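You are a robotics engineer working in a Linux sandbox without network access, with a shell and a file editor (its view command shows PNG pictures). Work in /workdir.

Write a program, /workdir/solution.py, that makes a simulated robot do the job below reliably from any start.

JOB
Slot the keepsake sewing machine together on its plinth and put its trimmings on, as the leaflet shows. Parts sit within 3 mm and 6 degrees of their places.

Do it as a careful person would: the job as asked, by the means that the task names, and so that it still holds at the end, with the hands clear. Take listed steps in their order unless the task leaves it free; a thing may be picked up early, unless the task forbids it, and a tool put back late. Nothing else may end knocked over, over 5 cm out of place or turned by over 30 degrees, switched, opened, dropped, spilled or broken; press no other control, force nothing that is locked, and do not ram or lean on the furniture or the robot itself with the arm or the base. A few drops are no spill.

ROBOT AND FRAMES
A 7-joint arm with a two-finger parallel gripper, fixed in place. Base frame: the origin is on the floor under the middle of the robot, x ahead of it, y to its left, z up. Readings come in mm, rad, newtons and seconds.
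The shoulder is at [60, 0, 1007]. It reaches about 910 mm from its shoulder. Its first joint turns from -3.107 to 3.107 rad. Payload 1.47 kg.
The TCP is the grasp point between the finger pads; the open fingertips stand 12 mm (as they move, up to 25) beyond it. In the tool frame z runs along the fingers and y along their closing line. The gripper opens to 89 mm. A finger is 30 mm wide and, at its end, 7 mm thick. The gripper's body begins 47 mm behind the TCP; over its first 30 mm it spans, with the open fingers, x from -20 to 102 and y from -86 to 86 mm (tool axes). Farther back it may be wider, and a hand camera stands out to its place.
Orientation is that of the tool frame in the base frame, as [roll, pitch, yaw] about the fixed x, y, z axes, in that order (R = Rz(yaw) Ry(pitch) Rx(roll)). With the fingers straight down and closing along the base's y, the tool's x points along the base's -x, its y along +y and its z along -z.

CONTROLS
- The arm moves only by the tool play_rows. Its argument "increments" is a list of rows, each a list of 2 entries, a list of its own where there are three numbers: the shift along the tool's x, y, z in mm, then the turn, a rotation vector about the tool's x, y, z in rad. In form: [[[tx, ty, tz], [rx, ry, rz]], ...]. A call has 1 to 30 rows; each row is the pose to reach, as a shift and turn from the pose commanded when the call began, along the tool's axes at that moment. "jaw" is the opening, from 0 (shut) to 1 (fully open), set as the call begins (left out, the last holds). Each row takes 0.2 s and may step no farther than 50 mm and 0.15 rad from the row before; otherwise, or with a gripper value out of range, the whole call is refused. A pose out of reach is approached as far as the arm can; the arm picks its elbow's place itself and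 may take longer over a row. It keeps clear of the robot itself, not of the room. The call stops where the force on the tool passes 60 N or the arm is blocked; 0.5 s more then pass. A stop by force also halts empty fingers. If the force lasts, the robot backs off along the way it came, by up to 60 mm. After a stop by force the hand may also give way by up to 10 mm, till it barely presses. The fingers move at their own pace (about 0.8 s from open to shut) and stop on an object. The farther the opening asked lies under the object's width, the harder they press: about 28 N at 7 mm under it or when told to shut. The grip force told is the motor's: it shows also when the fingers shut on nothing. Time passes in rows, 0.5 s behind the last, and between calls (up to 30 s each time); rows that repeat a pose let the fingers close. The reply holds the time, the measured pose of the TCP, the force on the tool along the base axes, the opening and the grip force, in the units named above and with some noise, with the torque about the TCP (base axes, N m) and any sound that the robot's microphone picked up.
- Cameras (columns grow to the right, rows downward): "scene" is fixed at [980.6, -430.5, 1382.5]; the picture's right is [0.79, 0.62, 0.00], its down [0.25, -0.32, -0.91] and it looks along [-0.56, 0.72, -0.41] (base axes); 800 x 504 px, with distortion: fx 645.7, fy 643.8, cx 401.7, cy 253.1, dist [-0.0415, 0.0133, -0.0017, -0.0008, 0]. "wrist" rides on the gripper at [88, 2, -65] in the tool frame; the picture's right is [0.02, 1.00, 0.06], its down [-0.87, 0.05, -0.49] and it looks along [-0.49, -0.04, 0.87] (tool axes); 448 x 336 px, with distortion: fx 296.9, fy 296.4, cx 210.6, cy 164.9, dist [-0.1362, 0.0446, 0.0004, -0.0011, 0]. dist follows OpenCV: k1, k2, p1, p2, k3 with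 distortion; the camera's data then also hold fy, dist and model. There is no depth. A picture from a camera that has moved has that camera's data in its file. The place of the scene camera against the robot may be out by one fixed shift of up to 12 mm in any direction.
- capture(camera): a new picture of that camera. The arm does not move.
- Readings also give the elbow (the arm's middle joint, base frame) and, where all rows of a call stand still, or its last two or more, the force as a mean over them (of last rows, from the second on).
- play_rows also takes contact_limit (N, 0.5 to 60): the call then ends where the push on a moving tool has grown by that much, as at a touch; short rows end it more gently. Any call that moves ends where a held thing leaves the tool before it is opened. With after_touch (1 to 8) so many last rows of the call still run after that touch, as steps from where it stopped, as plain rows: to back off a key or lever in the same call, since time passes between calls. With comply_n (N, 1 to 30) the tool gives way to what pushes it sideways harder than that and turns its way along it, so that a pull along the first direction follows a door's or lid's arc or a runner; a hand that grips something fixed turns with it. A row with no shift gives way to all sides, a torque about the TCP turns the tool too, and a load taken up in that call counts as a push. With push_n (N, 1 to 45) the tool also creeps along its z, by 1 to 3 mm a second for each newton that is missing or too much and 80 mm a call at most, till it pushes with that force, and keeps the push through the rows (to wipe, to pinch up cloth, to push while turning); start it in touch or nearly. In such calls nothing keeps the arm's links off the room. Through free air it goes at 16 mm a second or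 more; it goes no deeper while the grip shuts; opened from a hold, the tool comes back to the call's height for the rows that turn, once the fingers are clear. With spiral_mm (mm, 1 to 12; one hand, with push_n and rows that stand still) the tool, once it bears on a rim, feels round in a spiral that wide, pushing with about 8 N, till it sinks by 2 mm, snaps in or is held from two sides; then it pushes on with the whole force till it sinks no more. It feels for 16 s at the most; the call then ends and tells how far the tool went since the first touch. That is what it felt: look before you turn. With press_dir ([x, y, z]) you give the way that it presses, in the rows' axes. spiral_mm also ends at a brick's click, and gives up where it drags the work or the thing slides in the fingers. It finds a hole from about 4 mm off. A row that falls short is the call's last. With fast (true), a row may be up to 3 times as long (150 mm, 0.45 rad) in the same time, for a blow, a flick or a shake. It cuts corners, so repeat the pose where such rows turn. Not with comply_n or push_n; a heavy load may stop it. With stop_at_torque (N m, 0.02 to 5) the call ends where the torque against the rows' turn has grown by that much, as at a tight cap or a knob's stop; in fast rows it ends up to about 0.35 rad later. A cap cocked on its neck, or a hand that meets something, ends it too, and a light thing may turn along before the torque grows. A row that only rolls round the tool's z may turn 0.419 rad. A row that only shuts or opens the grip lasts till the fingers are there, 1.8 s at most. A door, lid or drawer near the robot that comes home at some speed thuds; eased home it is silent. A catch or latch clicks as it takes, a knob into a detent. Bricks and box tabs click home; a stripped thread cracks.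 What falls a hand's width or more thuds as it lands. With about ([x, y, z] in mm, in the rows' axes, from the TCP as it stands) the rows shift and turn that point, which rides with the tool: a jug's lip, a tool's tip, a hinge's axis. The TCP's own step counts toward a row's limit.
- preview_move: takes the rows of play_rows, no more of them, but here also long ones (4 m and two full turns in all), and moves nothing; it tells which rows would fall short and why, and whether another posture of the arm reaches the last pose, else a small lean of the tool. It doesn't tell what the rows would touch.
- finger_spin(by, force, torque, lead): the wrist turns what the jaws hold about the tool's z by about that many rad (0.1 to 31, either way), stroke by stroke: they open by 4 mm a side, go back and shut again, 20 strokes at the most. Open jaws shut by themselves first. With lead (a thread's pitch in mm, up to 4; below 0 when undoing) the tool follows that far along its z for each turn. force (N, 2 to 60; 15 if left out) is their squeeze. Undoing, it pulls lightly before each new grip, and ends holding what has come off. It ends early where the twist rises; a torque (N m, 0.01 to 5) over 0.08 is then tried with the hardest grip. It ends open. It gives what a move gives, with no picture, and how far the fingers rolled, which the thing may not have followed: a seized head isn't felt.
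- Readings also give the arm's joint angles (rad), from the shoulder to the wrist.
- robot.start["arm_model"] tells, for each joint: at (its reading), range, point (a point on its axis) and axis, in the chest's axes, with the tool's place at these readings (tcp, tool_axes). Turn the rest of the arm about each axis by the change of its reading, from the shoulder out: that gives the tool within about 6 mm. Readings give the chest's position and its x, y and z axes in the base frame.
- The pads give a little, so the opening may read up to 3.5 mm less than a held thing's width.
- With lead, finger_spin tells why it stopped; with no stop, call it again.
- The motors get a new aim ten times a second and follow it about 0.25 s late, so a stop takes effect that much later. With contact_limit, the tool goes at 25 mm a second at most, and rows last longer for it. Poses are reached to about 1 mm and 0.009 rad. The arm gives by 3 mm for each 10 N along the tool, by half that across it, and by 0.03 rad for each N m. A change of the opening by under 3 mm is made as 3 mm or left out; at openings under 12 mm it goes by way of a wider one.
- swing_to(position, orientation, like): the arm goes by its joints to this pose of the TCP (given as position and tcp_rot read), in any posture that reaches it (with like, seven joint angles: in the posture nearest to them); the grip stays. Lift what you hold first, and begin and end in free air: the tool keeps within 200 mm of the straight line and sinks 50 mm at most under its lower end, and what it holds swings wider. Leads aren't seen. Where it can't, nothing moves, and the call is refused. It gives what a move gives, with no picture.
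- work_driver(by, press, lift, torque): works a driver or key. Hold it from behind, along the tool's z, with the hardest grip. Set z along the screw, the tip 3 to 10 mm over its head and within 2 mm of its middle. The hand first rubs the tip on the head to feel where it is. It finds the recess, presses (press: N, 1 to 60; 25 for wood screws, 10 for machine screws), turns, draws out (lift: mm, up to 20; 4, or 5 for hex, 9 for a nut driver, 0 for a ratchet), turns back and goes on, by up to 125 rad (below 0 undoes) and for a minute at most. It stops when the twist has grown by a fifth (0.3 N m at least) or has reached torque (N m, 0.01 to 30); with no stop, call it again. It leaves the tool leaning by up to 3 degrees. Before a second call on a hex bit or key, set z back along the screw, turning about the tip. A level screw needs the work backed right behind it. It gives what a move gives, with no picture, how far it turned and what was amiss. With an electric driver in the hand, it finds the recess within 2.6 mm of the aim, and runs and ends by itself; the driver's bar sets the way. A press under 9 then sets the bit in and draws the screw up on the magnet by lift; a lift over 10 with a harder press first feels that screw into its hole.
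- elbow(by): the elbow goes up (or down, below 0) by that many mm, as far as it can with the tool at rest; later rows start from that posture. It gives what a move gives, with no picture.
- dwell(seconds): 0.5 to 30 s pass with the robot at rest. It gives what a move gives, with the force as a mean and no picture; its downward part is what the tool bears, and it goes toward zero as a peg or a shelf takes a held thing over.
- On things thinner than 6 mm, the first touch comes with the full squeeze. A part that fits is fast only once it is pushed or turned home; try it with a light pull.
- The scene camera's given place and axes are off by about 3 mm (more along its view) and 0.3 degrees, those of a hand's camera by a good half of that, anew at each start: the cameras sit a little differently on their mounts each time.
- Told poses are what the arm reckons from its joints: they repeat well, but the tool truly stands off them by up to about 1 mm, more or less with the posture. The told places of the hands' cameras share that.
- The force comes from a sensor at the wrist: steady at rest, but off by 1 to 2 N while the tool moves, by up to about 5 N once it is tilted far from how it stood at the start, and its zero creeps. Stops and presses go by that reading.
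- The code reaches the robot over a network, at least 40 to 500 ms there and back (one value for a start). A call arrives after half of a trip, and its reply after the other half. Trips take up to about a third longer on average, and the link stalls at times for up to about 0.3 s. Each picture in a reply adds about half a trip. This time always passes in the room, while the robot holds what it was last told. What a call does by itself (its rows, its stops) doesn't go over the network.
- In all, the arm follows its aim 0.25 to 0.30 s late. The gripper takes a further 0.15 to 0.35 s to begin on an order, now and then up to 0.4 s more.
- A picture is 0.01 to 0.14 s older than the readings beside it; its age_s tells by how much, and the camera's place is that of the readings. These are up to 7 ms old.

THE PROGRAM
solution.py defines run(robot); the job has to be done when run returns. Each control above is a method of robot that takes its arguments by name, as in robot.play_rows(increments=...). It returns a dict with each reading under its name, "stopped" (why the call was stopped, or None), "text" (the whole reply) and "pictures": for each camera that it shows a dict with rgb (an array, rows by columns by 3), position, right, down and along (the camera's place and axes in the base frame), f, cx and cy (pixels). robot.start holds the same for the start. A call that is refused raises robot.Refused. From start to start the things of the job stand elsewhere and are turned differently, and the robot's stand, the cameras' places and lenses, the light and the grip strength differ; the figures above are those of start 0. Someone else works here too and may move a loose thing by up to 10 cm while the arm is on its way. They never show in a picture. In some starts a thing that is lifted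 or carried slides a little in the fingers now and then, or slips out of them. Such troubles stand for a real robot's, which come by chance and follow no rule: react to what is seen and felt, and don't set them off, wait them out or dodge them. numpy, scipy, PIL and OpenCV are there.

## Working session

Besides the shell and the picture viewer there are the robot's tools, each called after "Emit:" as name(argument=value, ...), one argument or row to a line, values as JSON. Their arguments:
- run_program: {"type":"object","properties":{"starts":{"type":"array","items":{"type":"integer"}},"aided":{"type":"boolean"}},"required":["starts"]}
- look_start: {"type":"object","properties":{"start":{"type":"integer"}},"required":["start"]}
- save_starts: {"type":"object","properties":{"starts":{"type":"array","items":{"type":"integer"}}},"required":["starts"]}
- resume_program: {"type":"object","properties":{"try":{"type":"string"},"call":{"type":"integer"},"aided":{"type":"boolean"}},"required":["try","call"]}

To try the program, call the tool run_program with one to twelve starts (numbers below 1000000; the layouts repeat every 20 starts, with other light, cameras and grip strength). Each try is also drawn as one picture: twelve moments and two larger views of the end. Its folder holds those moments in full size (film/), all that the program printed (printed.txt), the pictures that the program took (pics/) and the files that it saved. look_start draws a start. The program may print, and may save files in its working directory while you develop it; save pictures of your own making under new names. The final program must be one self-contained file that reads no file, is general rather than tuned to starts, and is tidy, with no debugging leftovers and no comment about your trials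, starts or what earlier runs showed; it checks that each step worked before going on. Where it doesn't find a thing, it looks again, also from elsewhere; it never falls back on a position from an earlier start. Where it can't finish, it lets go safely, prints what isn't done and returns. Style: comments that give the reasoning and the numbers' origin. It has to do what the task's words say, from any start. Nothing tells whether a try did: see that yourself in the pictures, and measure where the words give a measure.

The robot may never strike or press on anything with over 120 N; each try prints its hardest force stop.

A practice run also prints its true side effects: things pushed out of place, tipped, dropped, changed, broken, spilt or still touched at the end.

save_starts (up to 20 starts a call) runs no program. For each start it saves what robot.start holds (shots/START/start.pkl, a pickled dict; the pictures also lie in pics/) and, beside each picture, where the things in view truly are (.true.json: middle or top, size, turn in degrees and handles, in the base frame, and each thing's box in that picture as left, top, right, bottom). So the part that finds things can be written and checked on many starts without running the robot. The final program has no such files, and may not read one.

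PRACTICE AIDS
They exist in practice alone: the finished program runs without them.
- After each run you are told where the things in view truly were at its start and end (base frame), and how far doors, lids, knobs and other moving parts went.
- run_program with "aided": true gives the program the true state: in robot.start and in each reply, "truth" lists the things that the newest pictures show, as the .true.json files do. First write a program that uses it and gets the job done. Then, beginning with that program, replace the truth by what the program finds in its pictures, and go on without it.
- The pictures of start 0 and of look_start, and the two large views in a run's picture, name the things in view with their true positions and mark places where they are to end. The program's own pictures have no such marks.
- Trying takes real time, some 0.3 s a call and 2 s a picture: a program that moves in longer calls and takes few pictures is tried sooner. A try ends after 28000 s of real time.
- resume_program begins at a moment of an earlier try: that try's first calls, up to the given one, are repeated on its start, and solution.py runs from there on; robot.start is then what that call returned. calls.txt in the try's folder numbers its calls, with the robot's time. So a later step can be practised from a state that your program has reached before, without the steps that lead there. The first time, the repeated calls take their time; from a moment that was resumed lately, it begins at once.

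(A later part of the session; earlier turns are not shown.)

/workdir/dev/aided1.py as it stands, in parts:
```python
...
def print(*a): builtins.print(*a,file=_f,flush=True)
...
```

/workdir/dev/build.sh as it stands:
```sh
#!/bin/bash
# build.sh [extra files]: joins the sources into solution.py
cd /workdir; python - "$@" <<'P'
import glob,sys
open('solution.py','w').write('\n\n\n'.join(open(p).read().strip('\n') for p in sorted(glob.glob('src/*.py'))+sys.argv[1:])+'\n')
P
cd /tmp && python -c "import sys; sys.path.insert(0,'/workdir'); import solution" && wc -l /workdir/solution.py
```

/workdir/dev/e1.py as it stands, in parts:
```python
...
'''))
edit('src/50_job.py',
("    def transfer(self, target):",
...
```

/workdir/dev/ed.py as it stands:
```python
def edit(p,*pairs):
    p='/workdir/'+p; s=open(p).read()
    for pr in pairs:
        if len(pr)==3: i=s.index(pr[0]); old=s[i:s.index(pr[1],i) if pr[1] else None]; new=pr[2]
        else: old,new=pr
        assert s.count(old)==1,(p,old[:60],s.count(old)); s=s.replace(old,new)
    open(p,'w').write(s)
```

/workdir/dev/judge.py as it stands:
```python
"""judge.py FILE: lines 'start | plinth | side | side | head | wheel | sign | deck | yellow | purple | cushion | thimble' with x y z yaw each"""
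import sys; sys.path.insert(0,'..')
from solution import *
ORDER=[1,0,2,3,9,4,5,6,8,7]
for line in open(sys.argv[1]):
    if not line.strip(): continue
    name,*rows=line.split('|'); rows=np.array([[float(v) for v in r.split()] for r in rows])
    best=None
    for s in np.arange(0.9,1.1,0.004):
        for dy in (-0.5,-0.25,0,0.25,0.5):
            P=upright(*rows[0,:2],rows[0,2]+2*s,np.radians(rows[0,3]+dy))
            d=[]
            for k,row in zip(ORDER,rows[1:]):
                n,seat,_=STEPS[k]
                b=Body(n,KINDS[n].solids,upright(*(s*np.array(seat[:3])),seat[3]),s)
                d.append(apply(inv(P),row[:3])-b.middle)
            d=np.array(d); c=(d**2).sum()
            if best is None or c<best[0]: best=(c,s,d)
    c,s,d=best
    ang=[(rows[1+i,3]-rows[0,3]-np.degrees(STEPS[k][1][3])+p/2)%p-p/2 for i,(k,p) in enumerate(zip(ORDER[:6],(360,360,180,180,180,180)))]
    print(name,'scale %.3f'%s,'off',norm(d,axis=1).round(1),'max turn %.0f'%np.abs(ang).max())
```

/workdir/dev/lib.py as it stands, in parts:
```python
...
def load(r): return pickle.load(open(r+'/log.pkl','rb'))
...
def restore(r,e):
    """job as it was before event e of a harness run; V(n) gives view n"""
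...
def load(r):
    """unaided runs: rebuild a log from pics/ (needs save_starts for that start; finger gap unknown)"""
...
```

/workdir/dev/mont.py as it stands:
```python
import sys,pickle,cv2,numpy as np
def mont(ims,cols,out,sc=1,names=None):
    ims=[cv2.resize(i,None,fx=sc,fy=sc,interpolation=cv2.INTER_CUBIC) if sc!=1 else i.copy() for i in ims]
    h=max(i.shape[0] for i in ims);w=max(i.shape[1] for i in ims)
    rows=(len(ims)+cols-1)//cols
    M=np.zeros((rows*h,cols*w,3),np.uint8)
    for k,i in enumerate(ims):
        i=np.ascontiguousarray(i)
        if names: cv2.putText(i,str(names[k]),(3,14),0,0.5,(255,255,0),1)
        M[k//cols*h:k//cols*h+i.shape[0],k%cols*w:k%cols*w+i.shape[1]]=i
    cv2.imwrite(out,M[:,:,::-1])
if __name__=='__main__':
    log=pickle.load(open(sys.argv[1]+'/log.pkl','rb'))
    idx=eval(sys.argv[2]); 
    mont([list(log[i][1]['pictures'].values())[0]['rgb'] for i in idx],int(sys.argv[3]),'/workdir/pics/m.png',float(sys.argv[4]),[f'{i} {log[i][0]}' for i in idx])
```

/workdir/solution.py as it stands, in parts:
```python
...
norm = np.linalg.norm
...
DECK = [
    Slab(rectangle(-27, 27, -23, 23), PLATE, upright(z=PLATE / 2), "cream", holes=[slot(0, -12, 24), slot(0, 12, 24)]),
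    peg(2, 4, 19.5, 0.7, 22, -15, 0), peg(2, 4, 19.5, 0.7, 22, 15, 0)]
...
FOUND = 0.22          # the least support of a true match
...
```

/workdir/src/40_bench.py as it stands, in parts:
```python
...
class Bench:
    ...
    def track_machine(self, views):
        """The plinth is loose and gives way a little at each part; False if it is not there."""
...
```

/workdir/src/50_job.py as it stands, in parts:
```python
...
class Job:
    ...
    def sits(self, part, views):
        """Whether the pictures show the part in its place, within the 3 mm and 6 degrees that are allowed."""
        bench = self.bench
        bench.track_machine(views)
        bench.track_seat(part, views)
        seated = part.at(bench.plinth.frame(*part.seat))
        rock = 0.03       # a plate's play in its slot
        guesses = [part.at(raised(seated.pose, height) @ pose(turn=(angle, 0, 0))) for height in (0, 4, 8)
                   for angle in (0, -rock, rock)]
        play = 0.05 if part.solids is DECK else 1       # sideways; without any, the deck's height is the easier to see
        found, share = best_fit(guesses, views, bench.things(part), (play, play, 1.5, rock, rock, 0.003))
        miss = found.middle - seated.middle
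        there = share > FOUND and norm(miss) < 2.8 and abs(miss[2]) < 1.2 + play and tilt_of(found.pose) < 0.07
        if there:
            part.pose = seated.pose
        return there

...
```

```bash
cd /workdir && dev/build.sh
ls runs/036_start214 | head; for d in runs/0{25,26,32,33,34,51}*/dbg.txt; do awk '/^== spool deck/{f=1;next} /^== /{f=0} f&&/sits True/{printf "%s ",$5}' $d; done; echo; for d in runs/0{32,33,34,51}*/dbg.txt; do grep "sits" $d | tail -10 | sed -n 5p | awk '{printf "%s:%s ",$4,$5}'; done; echo; cat dev/lib.py; for r in runs/051*; do [ $r != runs/051_start214 ] && { echo $r; grep "sits False\|SETBACK\|SLID" $r/dbg.txt | cut -c1-130; }; done
```

```text
2037 /workdir/solution.py
calls.txt
film.png
printed.txt
solution.py
0.54 0.6 0.59 0.6 0.54 0.5 0.56 0.57 0.58 0.53 0.62 0.61 0.58 0.6 0.57 0.58 0.54 0.56 0.59 0.58 0.48 0.55 0.69 0.62 0.57 0.45 0.63 0.56 0.6 0.65 0.61 0.63 0.54 0.65 
True:0.5 True:0.56 True:0.48 True:0.55 True:0.42 True:0.5 True:0.53 True:0.42 True:0.49 True:0.5 True:0.45 True:0.51 True:0.55 True:0.43 True:0.53 True:0.49 True:0.57 True:0.65 True:0.57 True:0.47 True:0.32 True:0.53 True:0.52 True:0.61 False:0.39 True:0.52 True:0.47 True:0.67 True:0.35 True:0.61 
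"""exec the src files into one namespace for offline work"""
import pickle,glob,sys,time,json,os
sys.path.insert(0,'/workdir/dev')
from mont import mont
for _p in sorted(glob.glob('/workdir/src/*.py')): exec(compile(open(_p).read(),_p,'exec'))
np.set_printoptions(precision=2,suppress=True,linewidth=170)
RUNS=sorted(glob.glob('/workdir/runs/009_*'))+['/workdir/runs/008_start%d'%i for i in (20,24,29)]
def load(r): return pickle.load(open(r+'/log.pkl','rb'))
MODELS={'plinth':PLINTH,'machine side':SIDE,'head plate':HEAD_PLATE,'hand wheel':WHEEL,'heart sign':SIGN,'spool deck':DECK,'yellow mini':KINDS['yellow spool'].solids,'purple mini':KINDS['purple spool'].solids,'pincushion':PINCUSHION,'thimble':THIMBLE,'parts stand':STAND,'grey rest':REST}
def tb(t,name,solids,s,flip=0):
    b=Body(name,solids,None,s); b.pose=upright(*t['centre'],np.radians(t['yaw'])+flip)@pose(-(b.low+b.high)/2*s); b.tilt=t['tilt']; return b
def tscale(rep):
    g=lambda n:[t for t in rep['truth'] if n in t['name']]
    return (g('plinth')[0]['size'][0]+g('plinth')[0]['size'][1]+g('machine side')[0]['size'][0]+g('machine side')[0]['size'][2])/(270+138+99)
def tbodies(rep,s): return [tb(t,k,m,s) for t in rep['truth'] for k,m in MODELS.items() if k in t['name']]
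class FakeRobot:
    def __init__(s,start): s.start=start
def mkviews(log):
    arm=Arm(FakeRobot(log[0][1])); D=dict(log)
    cams={'wrist':Camera(D['over1']['pictures']['wrist'],True),'scene':Camera(log[0][1]['pictures']['scene'],False)}
    cache={}
    def V(n):
        if n not in cache:
            rep=D[n]; arm.state=rep; k=list(rep['pictures'])[0]
            v=View(cams[k],rep['pictures'][k],arm.hand(round(arm.gap)).at(arm.pose)); v.rgb=rep['pictures'][k]['rgb']; v.rep=rep; v.name=n; cache[n]=v
        return cache[n]
    return arm,cams,V
def draw(view,bodies,others=(),z=2,crop=None):
    im=cv2.resize(view.rgb,None,fx=z,fy=z,interpolation=cv2.INTER_CUBIC)
    m=Matches(view,bodies,others,2); g,w=m.misses(m.points,.9)
    for p,ww in zip(m.pixels,w):
        cv2.circle(im,tuple(np.rint(((p+.5)*z-.5)*16).astype(int).tolist()),16,(int(255*(1-ww)),int(255*ww),0) if ww<.5 else (0,255,0),-1,cv2.LINE_AA,4)
    if crop:
        c=(view.project(bodies[0].middle)*z); im=cv2.getRectSubPix(im,(crop,crop),tuple(np.rint(c).tolist()))
    return im
def rel(a,b): d=inv(a)@b; return np.r_[d[:3,3],np.degrees(turn_of(d))]
KEY={'plinth':'wood','machine side':'teal','head plate':'pink','hand wheel':'gold','heart sign':'red','spool deck':'cream','yellow mini':'yellow','purple mini':'purple','pincushion':'plush','thimble':'silver','parts stand':'grey','grey rest':'grey'}
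def restore(r,e):
    """job as it was before event e of a harness run; V(n) gives view n"""
    r='/workdir/runs/'+r; log=load(r); ev=pickle.load(open(r+'/events.pkl','rb'))[e]
    job=Job(FakeRobot(log[0][1])); b=job.bench; b.level=ev['level']; job.held=ev['held']
    for t,p in zip([b.plinth,b.stand,b.rest]+b.parts,ev['poses']): t.pose=p; t.scale=ev['scale']
    for n,f in ev['fix'].items(): b.cameras[n].fix=f
    b.leaflets=[Body('leaflet',LEAFLET,*l) for l in ev.get('leaflets',[])]; b.rest.scale=ev.get('rest',.93)
    for c in b.cameras.values(): c.paper=ev.get('paper',PAPER)
    if ev.get('bare'): g=grid((0,0,0),480); b.bare=g-g[0,0]+ev['bare'][0],np.unpackbits(ev['bare'][1]).reshape(320,320)>0
    if 'leaflet' in ev and (T:=[t for _,r in log for t in r.get('truth',[]) if 'leaflet' in t['name']]):
        T=T[0]; b.leaflets=[Body('leaflet',LEAFLET,upright(*T['centre'][:2],ev['level'],np.radians(T['yaw']))@upright(0,-T['size'][1]/2),T['size'][0]/420)]
    b.machine+=[b.parts[i] for i in ev['built']]; b.arm.state=ev['state']
    def V(n):
        rep=log[n][1]; old=b.arm.state; b.arm.state=rep; k=list(rep['pictures'])[0]
        v=b.view(k,rep['pictures'][k]); v.rgb=rep['pictures'][k]['rgb']; v.rep=rep; b.arm.state=old; return v
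    return job,b,V,ev,log
def show(ims,cols=3):
    h=max(i.shape[0] for i in ims); w=max(i.shape[1] for i in ims); ims=[cv2.copyMakeBorder(i,0,h-i.shape[0],0,w-i.shape[1],0) for i in ims]
    ims+=[ims[0]*0]*(-len(ims)%cols); cv2.imwrite('/workdir/pics/m.png',np.vstack([np.hstack(ims[k:k+cols]) for k in range(0,len(ims),cols)])[...,::-1])
_load=load
def load(r):
    """unaided runs: rebuild a log from pics/ (needs save_starts for that start; finger gap unknown)"""
    if os.path.exists(r+'/log.pkl'): return _load(r)
    n=r.split('start')[-1]; st=pickle.load(open('/workdir/shots/%s/start.pkl'%n,'rb')); arm=Arm(FakeRobot(st))
    T=json.load(open('/workdir/shots/%s/pics/000_scene.true.json'%n)); st['truth']=T if isinstance(T,list) else [v for v in T.values() if isinstance(v,list)][0]
    log=[('start',st)]; last=st
    for f in sorted(glob.glob(r+'/pics/*.json'),key=lambda f:int(os.path.basename(f).split('_')[0]))[2:]:
        p=json.load(open(f)); p['rgb']=cv2.imread(f[:-4]+'png')[...,::-1].copy(); k=f.split('_')[-1][:-5]
        rep={**last,'pictures':{k:p},'truth':[]}
        if k=='wrist':
            h=camera_pose(p)@inv(arm.mount); rep['position']=h[:3,3].tolist(); rep['tcp_rot']=Rotation.from_matrix(h[:3,:3]).as_euler('xyz').tolist()
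        last=rep; log.append((os.path.basename(f)[:-5],rep))
    return log
def surveyed(r):
    """replay the survey of any run (cached); returns job, bench, V, log"""
    log=load('/workdir/runs/'+r); job=Job(FakeRobot(log[0][1])); b=job.bench; c='/tmp/surv_%s.pkl'%r
    def V(n,gap=None):
        rep=dict(log[n][1] if isinstance(n,int) else dict(log)[n])
        if gap is not None: rep['finger_gap']=gap
        b.arm.state=rep; k=list(rep['pictures'])[0]; v=b.view(k,rep['pictures'][k]); v.rgb=rep['pictures'][k]['rgb']; v.rep=rep; return v
    T=[b.plinth,b.stand,b.rest]+b.parts
    if not os.path.exists(c):
        it=itertools.count(1); b.look=lambda name='wrist':V(next(it)); b.travel=lambda *a:None; b.look_round=lambda t,n,d=0:[b.look() for _ in range(n)]
        b.survey(); pickle.dump(([(t.pose,t.scale) for t in T],b.level,b.bare,[(l.pose,l.scale) for l in b.leaflets],{n:(x.fix,x.paper) for n,x in b.cameras.items()}),open(c,'wb'))
    ps,b.level,b.bare,ls,cs=pickle.load(open(c,'rb')); b.leaflets=[Body('leaflet',LEAFLET,*l) for l in ls]
    for t,p in zip(T,ps): t.pose,t.scale=p
    for n,x in b.cameras.items(): x.fix,x.paper=cs[n]
    return job,b,V,log
def build(b,x,y,deg,n):
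    b.plinth.pose=upright(x,y,b.plinth.pose[2,3],np.radians(deg)); b.machine=[b.plinth]+b.parts[:n]
    for p in b.parts[:n]: p.pose=b.plinth.frame(*p.seat)
runs/051_start210
  [e6 p19] check_hold SLID [0.3, 0.37] [ 2.8 -0.   4.2  1.9] err[-0.1  0.6 -0.1] t2/2
  [e22 p33] check_hold SLID [0.44, 0.44] [ 0.5  0.   2.7 -0.7] err[ 0.2 -0.1 -0.5] t0/0
  SETBACK the arm fell short
  [e53 p61] sits False 0.44 [   1.1    0.5   -0.3    7.    -1.  -134.8] err[ 1.   0.5 -1. ] t0/0
  [e87 p91] check_hold SLID [0.72, 0.72] [ 1.1 -0.1  2.   0.1] err[-0.1 -0.1 -0.5] t0/0
  [e94 p99] sits False 0.2 [-0.6  0.3 -0.1  0.1  0.4 -0. ] err[ 0.4  0.  -0.5] t0/0
runs/051_start211
  SETBACK stopped in row 4: the held thing left the tool; the commanded pose is now the measured one
runs/051_start301
runs/051_start302
  [e31 p41] check_hold SLID [0.34, 0.33] [-0.7 -0.2 -1.7  2.3] err[-1.1 -0.6 -1. ] t0/0
runs/051_start318
  [e71 p77] sits False 0.39 [  1.2   0.    0.8  -5.8   2.6 179.7] err[-0.4 -0.9 -0.9] t0/0
  [e82 p87] sits False 0.54 [   0.6    0.9    0.8    5.    -3.7 -172.4] err[ 0.9 -1.8 -0.9] t0/0
runs/051_start326
runs/051_start94
  SETBACK the spool deck is not where it was
```

```bash
cd /workdir/dev && cat > sit2.py <<'EOF'
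from lib import *
for r in sys.argv[1:]:
    E=pickle.load(open('/workdir/runs/%s/events.pkl'%r,'rb'))
    e=[i for i,x in enumerate(E) if x['tag']=='sits' and x['args'][0]==4][0]
    job,b,V,ev,log=restore(r,e); p=b.parts[4]; views=[V(n) for n in ev['args'][1]]; seat=np.array(p.seat,float)
    b.track_machine(views); b.track_machine=lambda v:True
    import lib; last=[]; bf=lib.__dict__.setdefault('_bf',lib.best_fit)
    lib.best_fit=lambda *a,**k:(last.append(bf(*a,**k)),last[-1])[1]
    out=[]
    for off in [(0,0,0,0)]+[(d*np.cos(a),d*np.sin(a),-5.5,0) for d in (3,7) for a in np.arange(8)*np.pi/4]:
        p.seat=tuple(seat+off); ok=job.sits(p,views); out.append('%s%.2f'%('*' if ok else '',last[-1][1]))
    print(r,*out,flush=True)
EOF
python3 sit2.py 051_start210 051_start211 051_start94 051_start301 051_start302 051_start318 051_start326
```

```text
051_start210 *0.56 0.28 0.32 0.41 0.31 0.29 0.25 0.42 0.33 0.25 0.15 0.25 0.16 0.25 0.22 0.19 0.21
051_start211 *0.60 0.27 0.27 0.39 0.27 0.31 0.28 0.40 0.29 0.24 0.15 0.21 0.16 0.26 0.22 0.25 0.22
051_start94 *0.65 0.35 0.31 0.45 0.29 0.35 0.31 0.36 0.30 0.31 0.22 0.26 0.22 0.30 0.26 0.20 0.25
051_start301 *0.65 0.36 0.31 0.42 0.27 0.34 0.30 0.36 0.30 0.32 0.24 0.24 0.22 0.29 0.20 0.21 0.20
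051_start302 *0.61 0.30 0.29 0.45 0.32 0.31 0.32 0.36 0.31 0.27 0.22 0.20 0.21 0.28 0.18 0.20 0.19
051_start318 *0.63 0.28 0.30 0.38 0.30 0.28 0.27 0.44 0.29 0.25 0.18 0.23 0.19 0.26 0.21 0.23 0.21
051_start326 *0.54 0.23 0.21 0.34 0.24 0.22 0.22 0.30 0.26 0.20 0.17 0.14 0.18 0.21 0.16 0.19 0.17
```

```bash
cd /workdir/dev && python3 - <<'EOF'
from ed import edit
edit('src/50_job.py',
('''        there = share > FOUND and norm(miss)''','''        least = 1.5 * FOUND if part.solids is DECK else FOUND       # the sides' rims, as pale, lend the deck support
        there = share > least and norm(miss)'''))
EOF
cd .. && dev/build.sh && awk 'length>120' solution.py; python3 -m pyflakes solution.py 2>&1 | head; cp solution.py dev/final_055.py; sed -n 1,60p solution.py
```

```text
2038 /workdir/solution.py
python3.13: No module named pyflakes
"""Assemble the keepsake sewing machine in the order of its leaflet.

The kit is modelled from measured outlines.  Its parts are found by matching
those models to the camera pictures, grips are chosen by their clearance, and
each part is pressed home by feel and then looked at.  Lengths are in mm,
angles in rad, forces in N; poses are 4 x 4 matrices in the base frame.
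"""
import copy
import itertools
from collections import namedtuple
from contextlib import suppress
from functools import lru_cache

import cv2
import numpy as np
from scipy import ndimage
from scipy.spatial.transform import Rotation

# ---------------------------------------------------------------------- poses

UP = np.array([0.0, 0.0, 1.0])
inv = np.linalg.inv
norm = np.linalg.norm


def pose(shift=(0, 0, 0), turn=(0, 0, 0)):
    """Pose from a shift and a rotation vector."""
    result = np.eye(4)
    result[:3, :3] = Rotation.from_rotvec(turn).as_matrix()
    result[:3, 3] = shift
    return result


def upright(x=0.0, y=0.0, z=0.0, yaw=0.0):
    return pose((x, y, z), (0, 0, yaw))


def raised(place, height):
    return upright(z=height) @ place


def apply(place, points):
    return np.asarray(points, float) @ place[:3, :3].T + place[:3, 3]


def turn_of(place):
    return Rotation.from_matrix(place[:3, :3]).as_rotvec()


def yaw_of(place):
    """Heading of the x axis; taken with the y axis so that a pitch leaves it alone."""
    x, y = place[1::-1, 1] * (1, -1) * np.sign(place[2, 2] or 1) + 1e-3 * place[:2, 0]
    return np.arctan2(y, x)


def unspun(place):
    """The pose, turned about its own z axis till its x axis is level."""
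    return place @ upright(yaw=np.arctan2(-place[2, 0], place[2, 1]))
```

Emit:
run_program(
  starts=[216,217,218,219,220,221,222,223],
)

```text
start 216: the program ran to its end; ended at 775 s after 358 calls; force stops 0; side effects: none; picture: runs/055_start216/film.png
truly, at the start (base frame, mm): slotted plinth middle [583.0, 380.0, 763.0], turned -53.0 degrees; machine side middle [464.0, 567.0, 801.0], turned -43.0 degrees; machine side middle [432.0, 533.0, 801.0], turned -43.0 degrees; pink head plate middle [422.0, 475.0, 773.0], turned 137.0 degrees; hand wheel middle [364.0, 529.0, 776.0], turned 137.0 degrees; heart sign middle [360.0, 465.0, 774.0], turned 137.0 degrees; spool deck middle [529.0, 230.0, 760.0], turned 63.0 degrees; yellow miniature spool middle [429.0, 390.0, 760.0], turned -141.0 degrees; purple miniature spool middle [575.0, 188.0, 760.0], turned -63.0 degrees; pink pincushion middle [618.0, 170.0, 762.0], turned -40.0 degrees; silver thimble middle [750.0, 217.0, 760.0], turned -111.0 degrees; small cream petal ring middle [229.0, 593.0, 758.0], turned 23.0 degrees; grey parts stand middle [410.0, 518.0, 757.0], turned -43.0 degrees; large red petal ring middle [170.0, 655.0, 758.0], turned -23.0 degrees
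truly, at the end (base frame, mm): slotted plinth middle [584.0, 382.0, 763.0], turned -53.0 degrees; machine side middle [589.0, 377.0, 801.0], turned -53.0 degrees; machine side middle [607.0, 391.0, 801.0], turned -53.0 degrees; pink head plate middle [568.0, 424.0, 839.0], turned 37.0 degrees; hand wheel middle [632.0, 339.0, 832.0], turned -143.0 degrees; heart sign middle [558.0, 362.0, 774.0], turned 127.0 degrees; spool deck middle [606.0, 373.0, 852.0], turned 127.0 degrees; yellow miniature spool middle [598.0, 384.0, 855.0], turned -140.0 degrees; purple miniature spool middle [616.0, 362.0, 855.0], turned -80.0 degrees; pink pincushion middle [529.0, 411.0, 777.0], turned -98.0 degrees; silver thimble middle [596.0, 321.0, 775.0], turned -135.0 degrees; small cream petal ring middle [229.0, 593.0, 758.0], turned 23.0 degrees; grey parts stand middle [410.0, 518.0, 757.0], turned -43.0 degrees; large red petal ring middle [170.0, 655.0, 758.0], turned -23.0 degrees

start 217: the program ran to its end; ended at 622 s after 347 calls; force stops 0; side effects: none; picture: runs/055_start217/film.png
truly, at the start (base frame, mm): slotted plinth middle [463.0, 457.0, 753.0], turned 131.0 degrees; machine side middle [293.0, 627.0, 793.0], turned -48.0 degrees; machine side middle [257.0, 594.0, 793.0], turned -48.0 degrees; pink head plate middle [185.0, 596.0, 764.0], turned 132.0 degrees; hand wheel middle [241.0, 534.0, 767.0], turned 132.0 degrees; heart sign middle [175.0, 530.0, 764.0], turned 132.0 degrees; spool deck middle [536.0, 185.0, 750.0], turned -168.0 degrees; yellow miniature spool middle [463.0, 265.0, 750.0], turned 103.0 degrees; purple miniature spool middle [382.0, 383.0, 750.0], turned -136.0 degrees; pink pincushion middle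 [489.0, 323.0, 752.0], turned -99.0 degrees; silver thimble middle [325.0, 422.0, 750.0], turned -141.0 degrees; grey rest middle [574.0, 334.0, 745.0], turned -28.0 degrees
truly, at the end (base frame, mm): slotted plinth middle [464.0, 457.0, 753.0], turned 131.0 degrees; machine side middle [458.0, 461.0, 793.0], turned 131.0 degrees; machine side middle [441.0, 445.0, 793.0], turned 131.0 degrees; pink head plate middle [483.0, 414.0, 832.0], turned 42.0 degrees; hand wheel middle [411.0, 497.0, 825.0], turned -138.0 degrees; heart sign middle [489.0, 479.0, 764.0], turned -49.0 degrees; spool deck middle [440.0, 464.0, 846.0], turned 131.0 degrees; yellow miniature spool middle [450.0, 453.0, 850.0], turned 147.0 degrees; purple miniature spool middle [431.0, 475.0, 850.0], turned -118.0 degrees; pink pincushion middle [523.0, 430.0, 768.0], turned 35.0 degrees; silver thimble middle [447.0, 519.0, 765.0], turned -33.0 degrees; grey rest middle [574.0, 334.0, 745.0], turned -28.0 degrees

start 218: the program ran to its end; ended at 630 s after 351 calls; force stops 0; side effects: none; picture: runs/055_start218/film.png
truly, at the start (base frame, mm): slotted plinth middle [262.0, 580.0, 762.0], turned -126.0 degrees; machine side middle [131.0, 726.0, 801.0], turned -29.0 degrees; machine side middle [108.0, 684.0, 801.0], turned -29.0 degrees; pink head plate middle [40.0, 664.0, 773.0], turned 151.0 degrees; hand wheel middle [112.0, 623.0, 776.0], turned 151.0 degrees; heart sign middle [51.0, 598.0, 773.0], turned 151.0 degrees; spool deck middle [409.0, 381.0, 759.0], turned -35.0 degrees; yellow miniature spool middle [309.0, 482.0, 759.0], turned -9.0 degrees; purple miniature spool middle [430.0, 469.0, 759.0], turned 152.0 degrees; pink pincushion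 middle [340.0, 398.0, 761.0], turned 159.0 degrees; silver thimble middle [425.0, 573.0, 759.0], turned -93.0 degrees
truly, at the end (base frame, mm): slotted plinth middle [265.0, 579.0, 762.0], turned -125.0 degrees; machine side middle [262.0, 573.0, 801.0], turned -125.0 degrees; machine side middle [281.0, 559.0, 801.0], turned -125.0 degrees; pink head plate middle [301.0, 607.0, 840.0], turned 145.0 degrees; hand wheel middle [238.0, 519.0, 833.0], turned 145.0 degrees; heart sign middle [238.0, 598.0, 773.0], turned -125.0 degrees; spool deck middle [263.0, 554.0, 854.0], turned 55.0 degrees; yellow miniature spool middle [272.0, 566.0, 857.0], turned -21.0 degrees; purple miniature spool middle [255.0, 542.0, 857.0], turned 111.0 degrees; pink pincushion middle [276.0, 642.0, 777.0], turned -107.0 degrees; silver thimble middle [210.0, 547.0, 774.0], turned -160.0 degrees

start 219: the program ran to its end; ended at 686 s after 401 calls; force stops 0; side effects: none; picture: runs/055_start219/film.png
truly, at the start (base frame, mm): slotted plinth middle [450.0, 397.0, 752.0], turned -43.0 degrees; machine side middle [378.0, 564.0, 791.0], turned -49.0 degrees; machine side middle [343.0, 533.0, 791.0], turned -49.0 degrees; pink head plate middle [326.0, 475.0, 763.0], turned -49.0 degrees; hand wheel middle [273.0, 537.0, 765.0], turned -49.0 degrees; heart sign middle [262.0, 472.0, 763.0], turned 131.0 degrees; spool deck middle [418.0, 281.0, 749.0], turned 100.0 degrees; yellow miniature spool middle [458.0, 178.0, 749.0], turned -51.0 degrees; purple miniature spool middle [601.0, 333.0, 749.0], turned -90.0 degrees; pink pincushion middle [542.0, 156.0, 752.0], turned 46.0 degrees; silver thimble middle [521.0, 298.0, 749.0], turned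 143.0 degrees; keepsake leaflet middle [629.0, 485.0, 881.0], turned -52.0 degrees; grey parts stand middle [318.0, 521.0, 747.0], turned -49.0 degrees; grey rest middle [617.0, 241.0, 745.0], turned -65.0 degrees
truly, at the end (base frame, mm): slotted plinth middle [453.0, 391.0, 752.0], turned -44.0 degrees; machine side middle [459.0, 387.0, 791.0], turned -44.0 degrees; machine side middle [475.0, 404.0, 791.0], turned -44.0 degrees; pink head plate middle [431.0, 430.0, 829.0], turned 46.0 degrees; hand wheel middle [508.0, 356.0, 822.0], turned -134.0 degrees; heart sign middle [430.0, 368.0, 763.0], turned -44.0 degrees; spool deck middle [477.0, 386.0, 842.0], turned 136.0 degrees; yellow miniature spool middle [467.0, 396.0, 846.0], turned -103.0 degrees; purple miniature spool middle [487.0, 376.0, 846.0], turned -58.0 degrees; pink pincushion middle [394.0, 412.0, 767.0], turned 2.0 degrees; silver thimble middle [474.0, 332.0, 764.0], turned 98.0 degrees; keepsake leaflet middle [629.0, 485.0, 881.0], turned -52.0 degrees; grey parts stand middle [318.0, 520.0, 747.0], turned -49.0 degrees; grey rest middle [617.0, 241.0, 745.0], turned -65.0 degrees

start 220: the program ran to its end; ended at 740 s after 386 calls; force stops 0; side effects: none; picture: runs/055_start220/film.png
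truly, at the start (base frame, mm): slotted plinth middle [313.0, 520.0, 751.0], turned 5.0 degrees; machine side middle [161.0, 671.0, 791.0], turned -22.0 degrees; machine side middle [143.0, 626.0, 791.0], turned -22.0 degrees; pink head plate middle [78.0, 596.0, 762.0], turned 158.0 degrees; hand wheel middle [156.0, 565.0, 765.0], turned 158.0 degrees; heart sign middle [99.0, 532.0, 762.0], turned 158.0 degrees; spool deck middle [600.0, 414.0, 748.0], turned 112.0 degrees; yellow miniature spool middle [269.0, 399.0, 748.0], turned 158.0 degrees; purple miniature spool middle [431.0, 415.0, 748.0], turned -68.0 degrees; pink pincushion middle [214.0, 422.0, 751.0], turned -109.0 degrees; silver thimble middle [435.0, 270.0, 748.0], turned -50.0 degrees
truly, at the end (base frame, mm): slotted plinth middle [314.0, 521.0, 751.0], turned 5.0 degrees; machine side middle [320.0, 524.0, 791.0], turned 5.0 degrees; machine side middle [318.0, 547.0, 791.0], turned 5.0 degrees; pink head plate middle [268.0, 531.0, 830.0], turned 95.0 degrees; hand wheel middle [378.0, 541.0, 823.0], turned 95.0 degrees; heart sign middle [316.0, 488.0, 762.0], turned -175.0 degrees; spool deck middle [334.0, 537.0, 844.0], turned -175.0 degrees; yellow miniature spool middle [319.0, 535.0, 848.0], turned -162.0 degrees; purple miniature spool middle [349.0, 538.0, 848.0], turned -41.0 degrees; pink pincushion middle [258.0, 490.0, 766.0], turned -120.0 degrees; silver thimble middle [374.0, 500.0, 763.0], turned 45.0 degrees
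Looking again: the spool deck is not where it was.

start 221: the program ran to its end; ended at 839 s after 396 calls; force stops 0; side effects: none; picture: runs/055_start221/film.png
truly, at the start (base frame, mm): slotted plinth middle [426.0, 371.0, 748.0], turned -42.0 degrees; machine side middle [314.0, 526.0, 786.0], turned -34.0 degrees; machine side middle [287.0, 487.0, 786.0], turned -34.0 degrees; pink head plate middle [286.0, 426.0, 758.0], turned 146.0 degrees; hand wheel middle [218.0, 472.0, 761.0], turned 146.0 degrees; heart sign middle [224.0, 406.0, 759.0], turned 146.0 degrees; spool deck middle [656.0, 235.0, 757.0], turned -26.0 degrees; yellow miniature spool middle [404.0, 229.0, 745.0], turned -107.0 degrees; purple miniature spool middle [421.0, 477.0, 745.0], turned -79.0 degrees; pink pincushion middle [519.0, 183.0, 747.0], turned -90.0 degrees; silver thimble middle [563.0, 234.0, 744.0], turned -11.0 degrees; grey rest middle [648.0, 233.0, 740.0], turned -77.0 degrees
truly, at the end (base frame, mm): slotted plinth middle [427.0, 370.0, 748.0], turned -42.0 degrees; machine side middle [433.0, 367.0, 786.0], turned -42.0 degrees; machine side middle [449.0, 384.0, 786.0], turned -42.0 degrees; pink head plate middle [403.0, 409.0, 825.0], turned -132.0 degrees; hand wheel middle [483.0, 337.0, 819.0], turned -132.0 degrees; heart sign middle [405.0, 345.0, 759.0], turned 138.0 degrees; spool deck middle [451.0, 365.0, 839.0], turned 138.0 degrees; yellow miniature spool middle [441.0, 375.0, 843.0], turned -152.0 degrees; purple miniature spool middle [462.0, 356.0, 843.0], turned -136.0 degrees; pink pincushion middle [366.0, 388.0, 762.0], turned -138.0 degrees; silver thimble middle [452.0, 311.0, 760.0], turned 69.0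 degrees; grey rest middle [648.0, 233.0, 740.0], turned -77.0 degrees
Looking again: stopped in row 19: the held thing left the tool; the commanded pose is now the measured one.

start 222: the program ran to its end; ended at 717 s after 413 calls; force stops 0; side effects: none; picture: runs/055_start222/film.png
truly, at the start (base frame, mm): slotted plinth middle [411.0, 382.0, 747.0], turned -35.0 degrees; machine side middle [263.0, 517.0, 785.0], turned -55.0 degrees; machine side middle [224.0, 489.0, 785.0], turned -55.0 degrees; pink head plate middle [155.0, 501.0, 757.0], turned 125.0 degrees; hand wheel middle [202.0, 433.0, 760.0], turned 125.0 degrees; heart sign middle [137.0, 437.0, 758.0], turned 125.0 degrees; spool deck middle [556.0, 314.0, 744.0], turned 16.0 degrees; yellow miniature spool middle [274.0, 291.0, 744.0], turned -101.0 degrees; purple miniature spool middle [562.0, 163.0, 744.0], turned -83.0 degrees; pink pincushion middle [458.0, 210.0, 746.0], turned -158.0 degrees; silver thimble middle [434.0, 460.0, 743.0], turned 60.0 degrees; grey rest middle [535.0, 241.0, 740.0], turned -88.0 degrees
truly, at the end (base frame, mm): slotted plinth middle [411.0, 381.0, 747.0], turned -36.0 degrees; machine side middle [418.0, 379.0, 785.0], turned -36.0 degrees; machine side middle [431.0, 398.0, 785.0], turned -36.0 degrees; pink head plate middle [384.0, 418.0, 824.0], turned -126.0 degrees; hand wheel middle [471.0, 355.0, 817.0], turned 54.0 degrees; heart sign middle [393.0, 355.0, 758.0], turned 144.0 degrees; spool deck middle [436.0, 380.0, 837.0], turned -36.0 degrees; yellow miniature spool middle [424.0, 389.0, 841.0], turned -53.0 degrees; purple miniature spool middle [448.0, 372.0, 841.0], turned -59.0 degrees; pink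 pincushion middle [349.0, 393.0, 761.0], turned -10.0 degrees; silver thimble middle [443.0, 327.0, 759.0], turned -89.0 degrees; grey rest middle [535.0, 241.0, 740.0], turned -88.0 degrees

start 223: the program ran to its end; ended at 578 s after 342 calls; force stops 0; side effects: none; picture: runs/055_start223/film.png
truly, at the start (base frame, mm): slotted plinth middle [417.0, 405.0, 745.0], turned -48.0 degrees; machine side middle [268.0, 558.0, 782.0], turned -49.0 degrees; machine side middle [233.0, 528.0, 782.0], turned -49.0 degrees; pink head plate middle [165.0, 532.0, 755.0], turned 131.0 degrees; hand wheel middle [216.0, 471.0, 758.0], turned 131.0 degrees; heart sign middle [154.0, 469.0, 755.0], turned 131.0 degrees; spool deck middle [594.0, 320.0, 742.0], turned -14.0 degrees; yellow miniature spool middle [273.0, 374.0, 742.0], turned -171.0 degrees; purple miniature spool middle [516.0, 230.0, 742.0], turned -110.0 degrees; pink pincushion middle [537.0, 347.0, 744.0], turned 125.0 degrees; silver thimble middle [425.0, 514.0, 741.0], turned 48.0 degrees; small cream petal ring middle [65.0, 551.0, 739.0], turned 37.0 degrees; large red petal ring middle [-7.0, 596.0, 741.0], turned -9.0 degrees; grey parts stand middle [209.0, 516.0, 739.0], turned -49.0 degrees; leaf spray middle [142.0, 656.0, 738.0], turned -32.0 degrees; small purple petal ring middle [45.0, 687.0, 740.0], turned 14.0 degrees
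truly, at the end (base frame, mm): slotted plinth middle [415.0, 403.0, 745.0], turned -48.0 degrees; machine side middle [421.0, 400.0, 782.0], turned -48.0 degrees; machine side middle [437.0, 415.0, 782.0], turned -48.0 degrees; pink head plate middle [396.0, 444.0, 820.0], turned -138.0 degrees; hand wheel middle [466.0, 366.0, 813.0], turned 42.0 degrees; heart sign middle [391.0, 382.0, 755.0], turned 132.0 degrees; spool deck middle [439.0, 397.0, 833.0], turned -48.0 degrees; yellow miniature spool middle [429.0, 407.0, 836.0], turned 136.0 degrees; purple miniature spool middle [448.0, 387.0, 836.0], turned -140.0 degrees; pink pincushion middle [358.0, 427.0, 759.0], turned 42.0 degrees; silver thimble middle [433.0, 344.0, 756.0], turned 60.0 degrees; small cream petal ring middle [65.0, 551.0, 739.0], turned 37.0 degrees; large red petal ring middle [-7.0, 596.0, 741.0], turned -9.0 degrees; grey parts stand middle [208.0, 516.0, 739.0], turned -49.0 degrees; leaf spray middle [142.0, 656.0, 738.0], turned -32.0 degrees; small purple petal ring middle [45.0, 687.0, 740.0], turned 14.0 degrees
```

```bash
cd /workdir/dev && cat > e055.txt <<'EOF'
216|584 382 763 -53|589 377 801 -53|607 391 801 -53|568 424 839 37|632 339 832 -143|558 362 774 127|606 373 852 127|598 384 855 0|616 362 855 0|529 411 777 0|596 321 775 0
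217|464 457 753 131|458 461 793 131|441 445 793 131|483 414 832 42|411 497 825 -138|489 479 764 -49|440 464 846 131|450 453 850 0|431 475 850 0|523 430 768 0|447 519 765 0
218|265 579 762 -125|262 573 801 -125|281 559 801 -125|301 607 840 145|238 519 833 145|238 598 773 -125|263 554 854 55|272 566 857 0|255 542 857 0|276 642 777 0|210 547 774 0
219|453 391 752 -44|459 387 791 -44|475 404 791 -44|431 430 829 46|508 356 822 -134|430 368 763 -44|477 386 842 136|467 396 846 0|487 376 846 0|394 412 767 0|474 332 764 0
220|314 521 751 5|320 524 791 5|318 547 791 5|268 531 830 95|378 541 823 95|316 488 762 -175|334 537 844 -175|319 535 848 0|349 538 848 0|258 490 766 0|374 500 763 0
221|427 370 748 -42|433 367 786 -42|449 384 786 -42|403 409 825 -132|483 337 819 -132|405 345 759 138|451 365 839 138|441 375 843 0|462 356 843 0|366 388 762 0|452 311 760 0
222|411 381 747 -36|418 379 785 -36|431 398 785 -36|384 418 824 -126|471 355 817 54|393 355 758 144|436 380 837 -36|424 389 841 0|448 372 841 0|349 393 761 0|443 327 759 0
223|415 403 745 -48|421 400 782 -48|437 415 782 -48|396 444 820 -138|466 366 813 42|391 382 755 132|439 397 833 -48|429 407 836 0|448 387 836 0|358 427 759 0|433 344 756 0
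EOF
python3 judge.py e055.txt
```

```text
216 scale 0.936 off [1.  0.5 0.8 0.6 1.1 0.9 1.  1.  0.9 0.7] max turn 0
217 scale 0.976 off [0.5 1.  0.1 0.6 0.4 0.6 0.9 1.1 0.6 0.6] max turn 1
218 scale 0.960 off [0.9 0.4 0.6 0.6 0.4 1.  0.3 0.4 0.8 0.8] max turn 0
219 scale 0.948 off [0.9 0.6 1.1 0.4 0.4 0.2 0.2 0.4 0.2 1. ] max turn 0
220 scale 0.976 off [0.9 0.8 0.3 0.7 0.9 0.6 0.8 0.5 1.4 1.3] max turn 0
221 scale 0.956 off [0.8 0.8 0.6 0.6 0.9 1.1 0.6 0.5 1.3 0.8] max turn 0
222 scale 0.948 off [0.7 0.9 1.2 0.6 0.8 0.4 1.1 0.9 1.1 1.3] max turn 0
223 scale 0.924 off [0.7 0.8 0.9 0.4 1.  0.9 0.5 0.9 0.9 0.8] max turn 0
```

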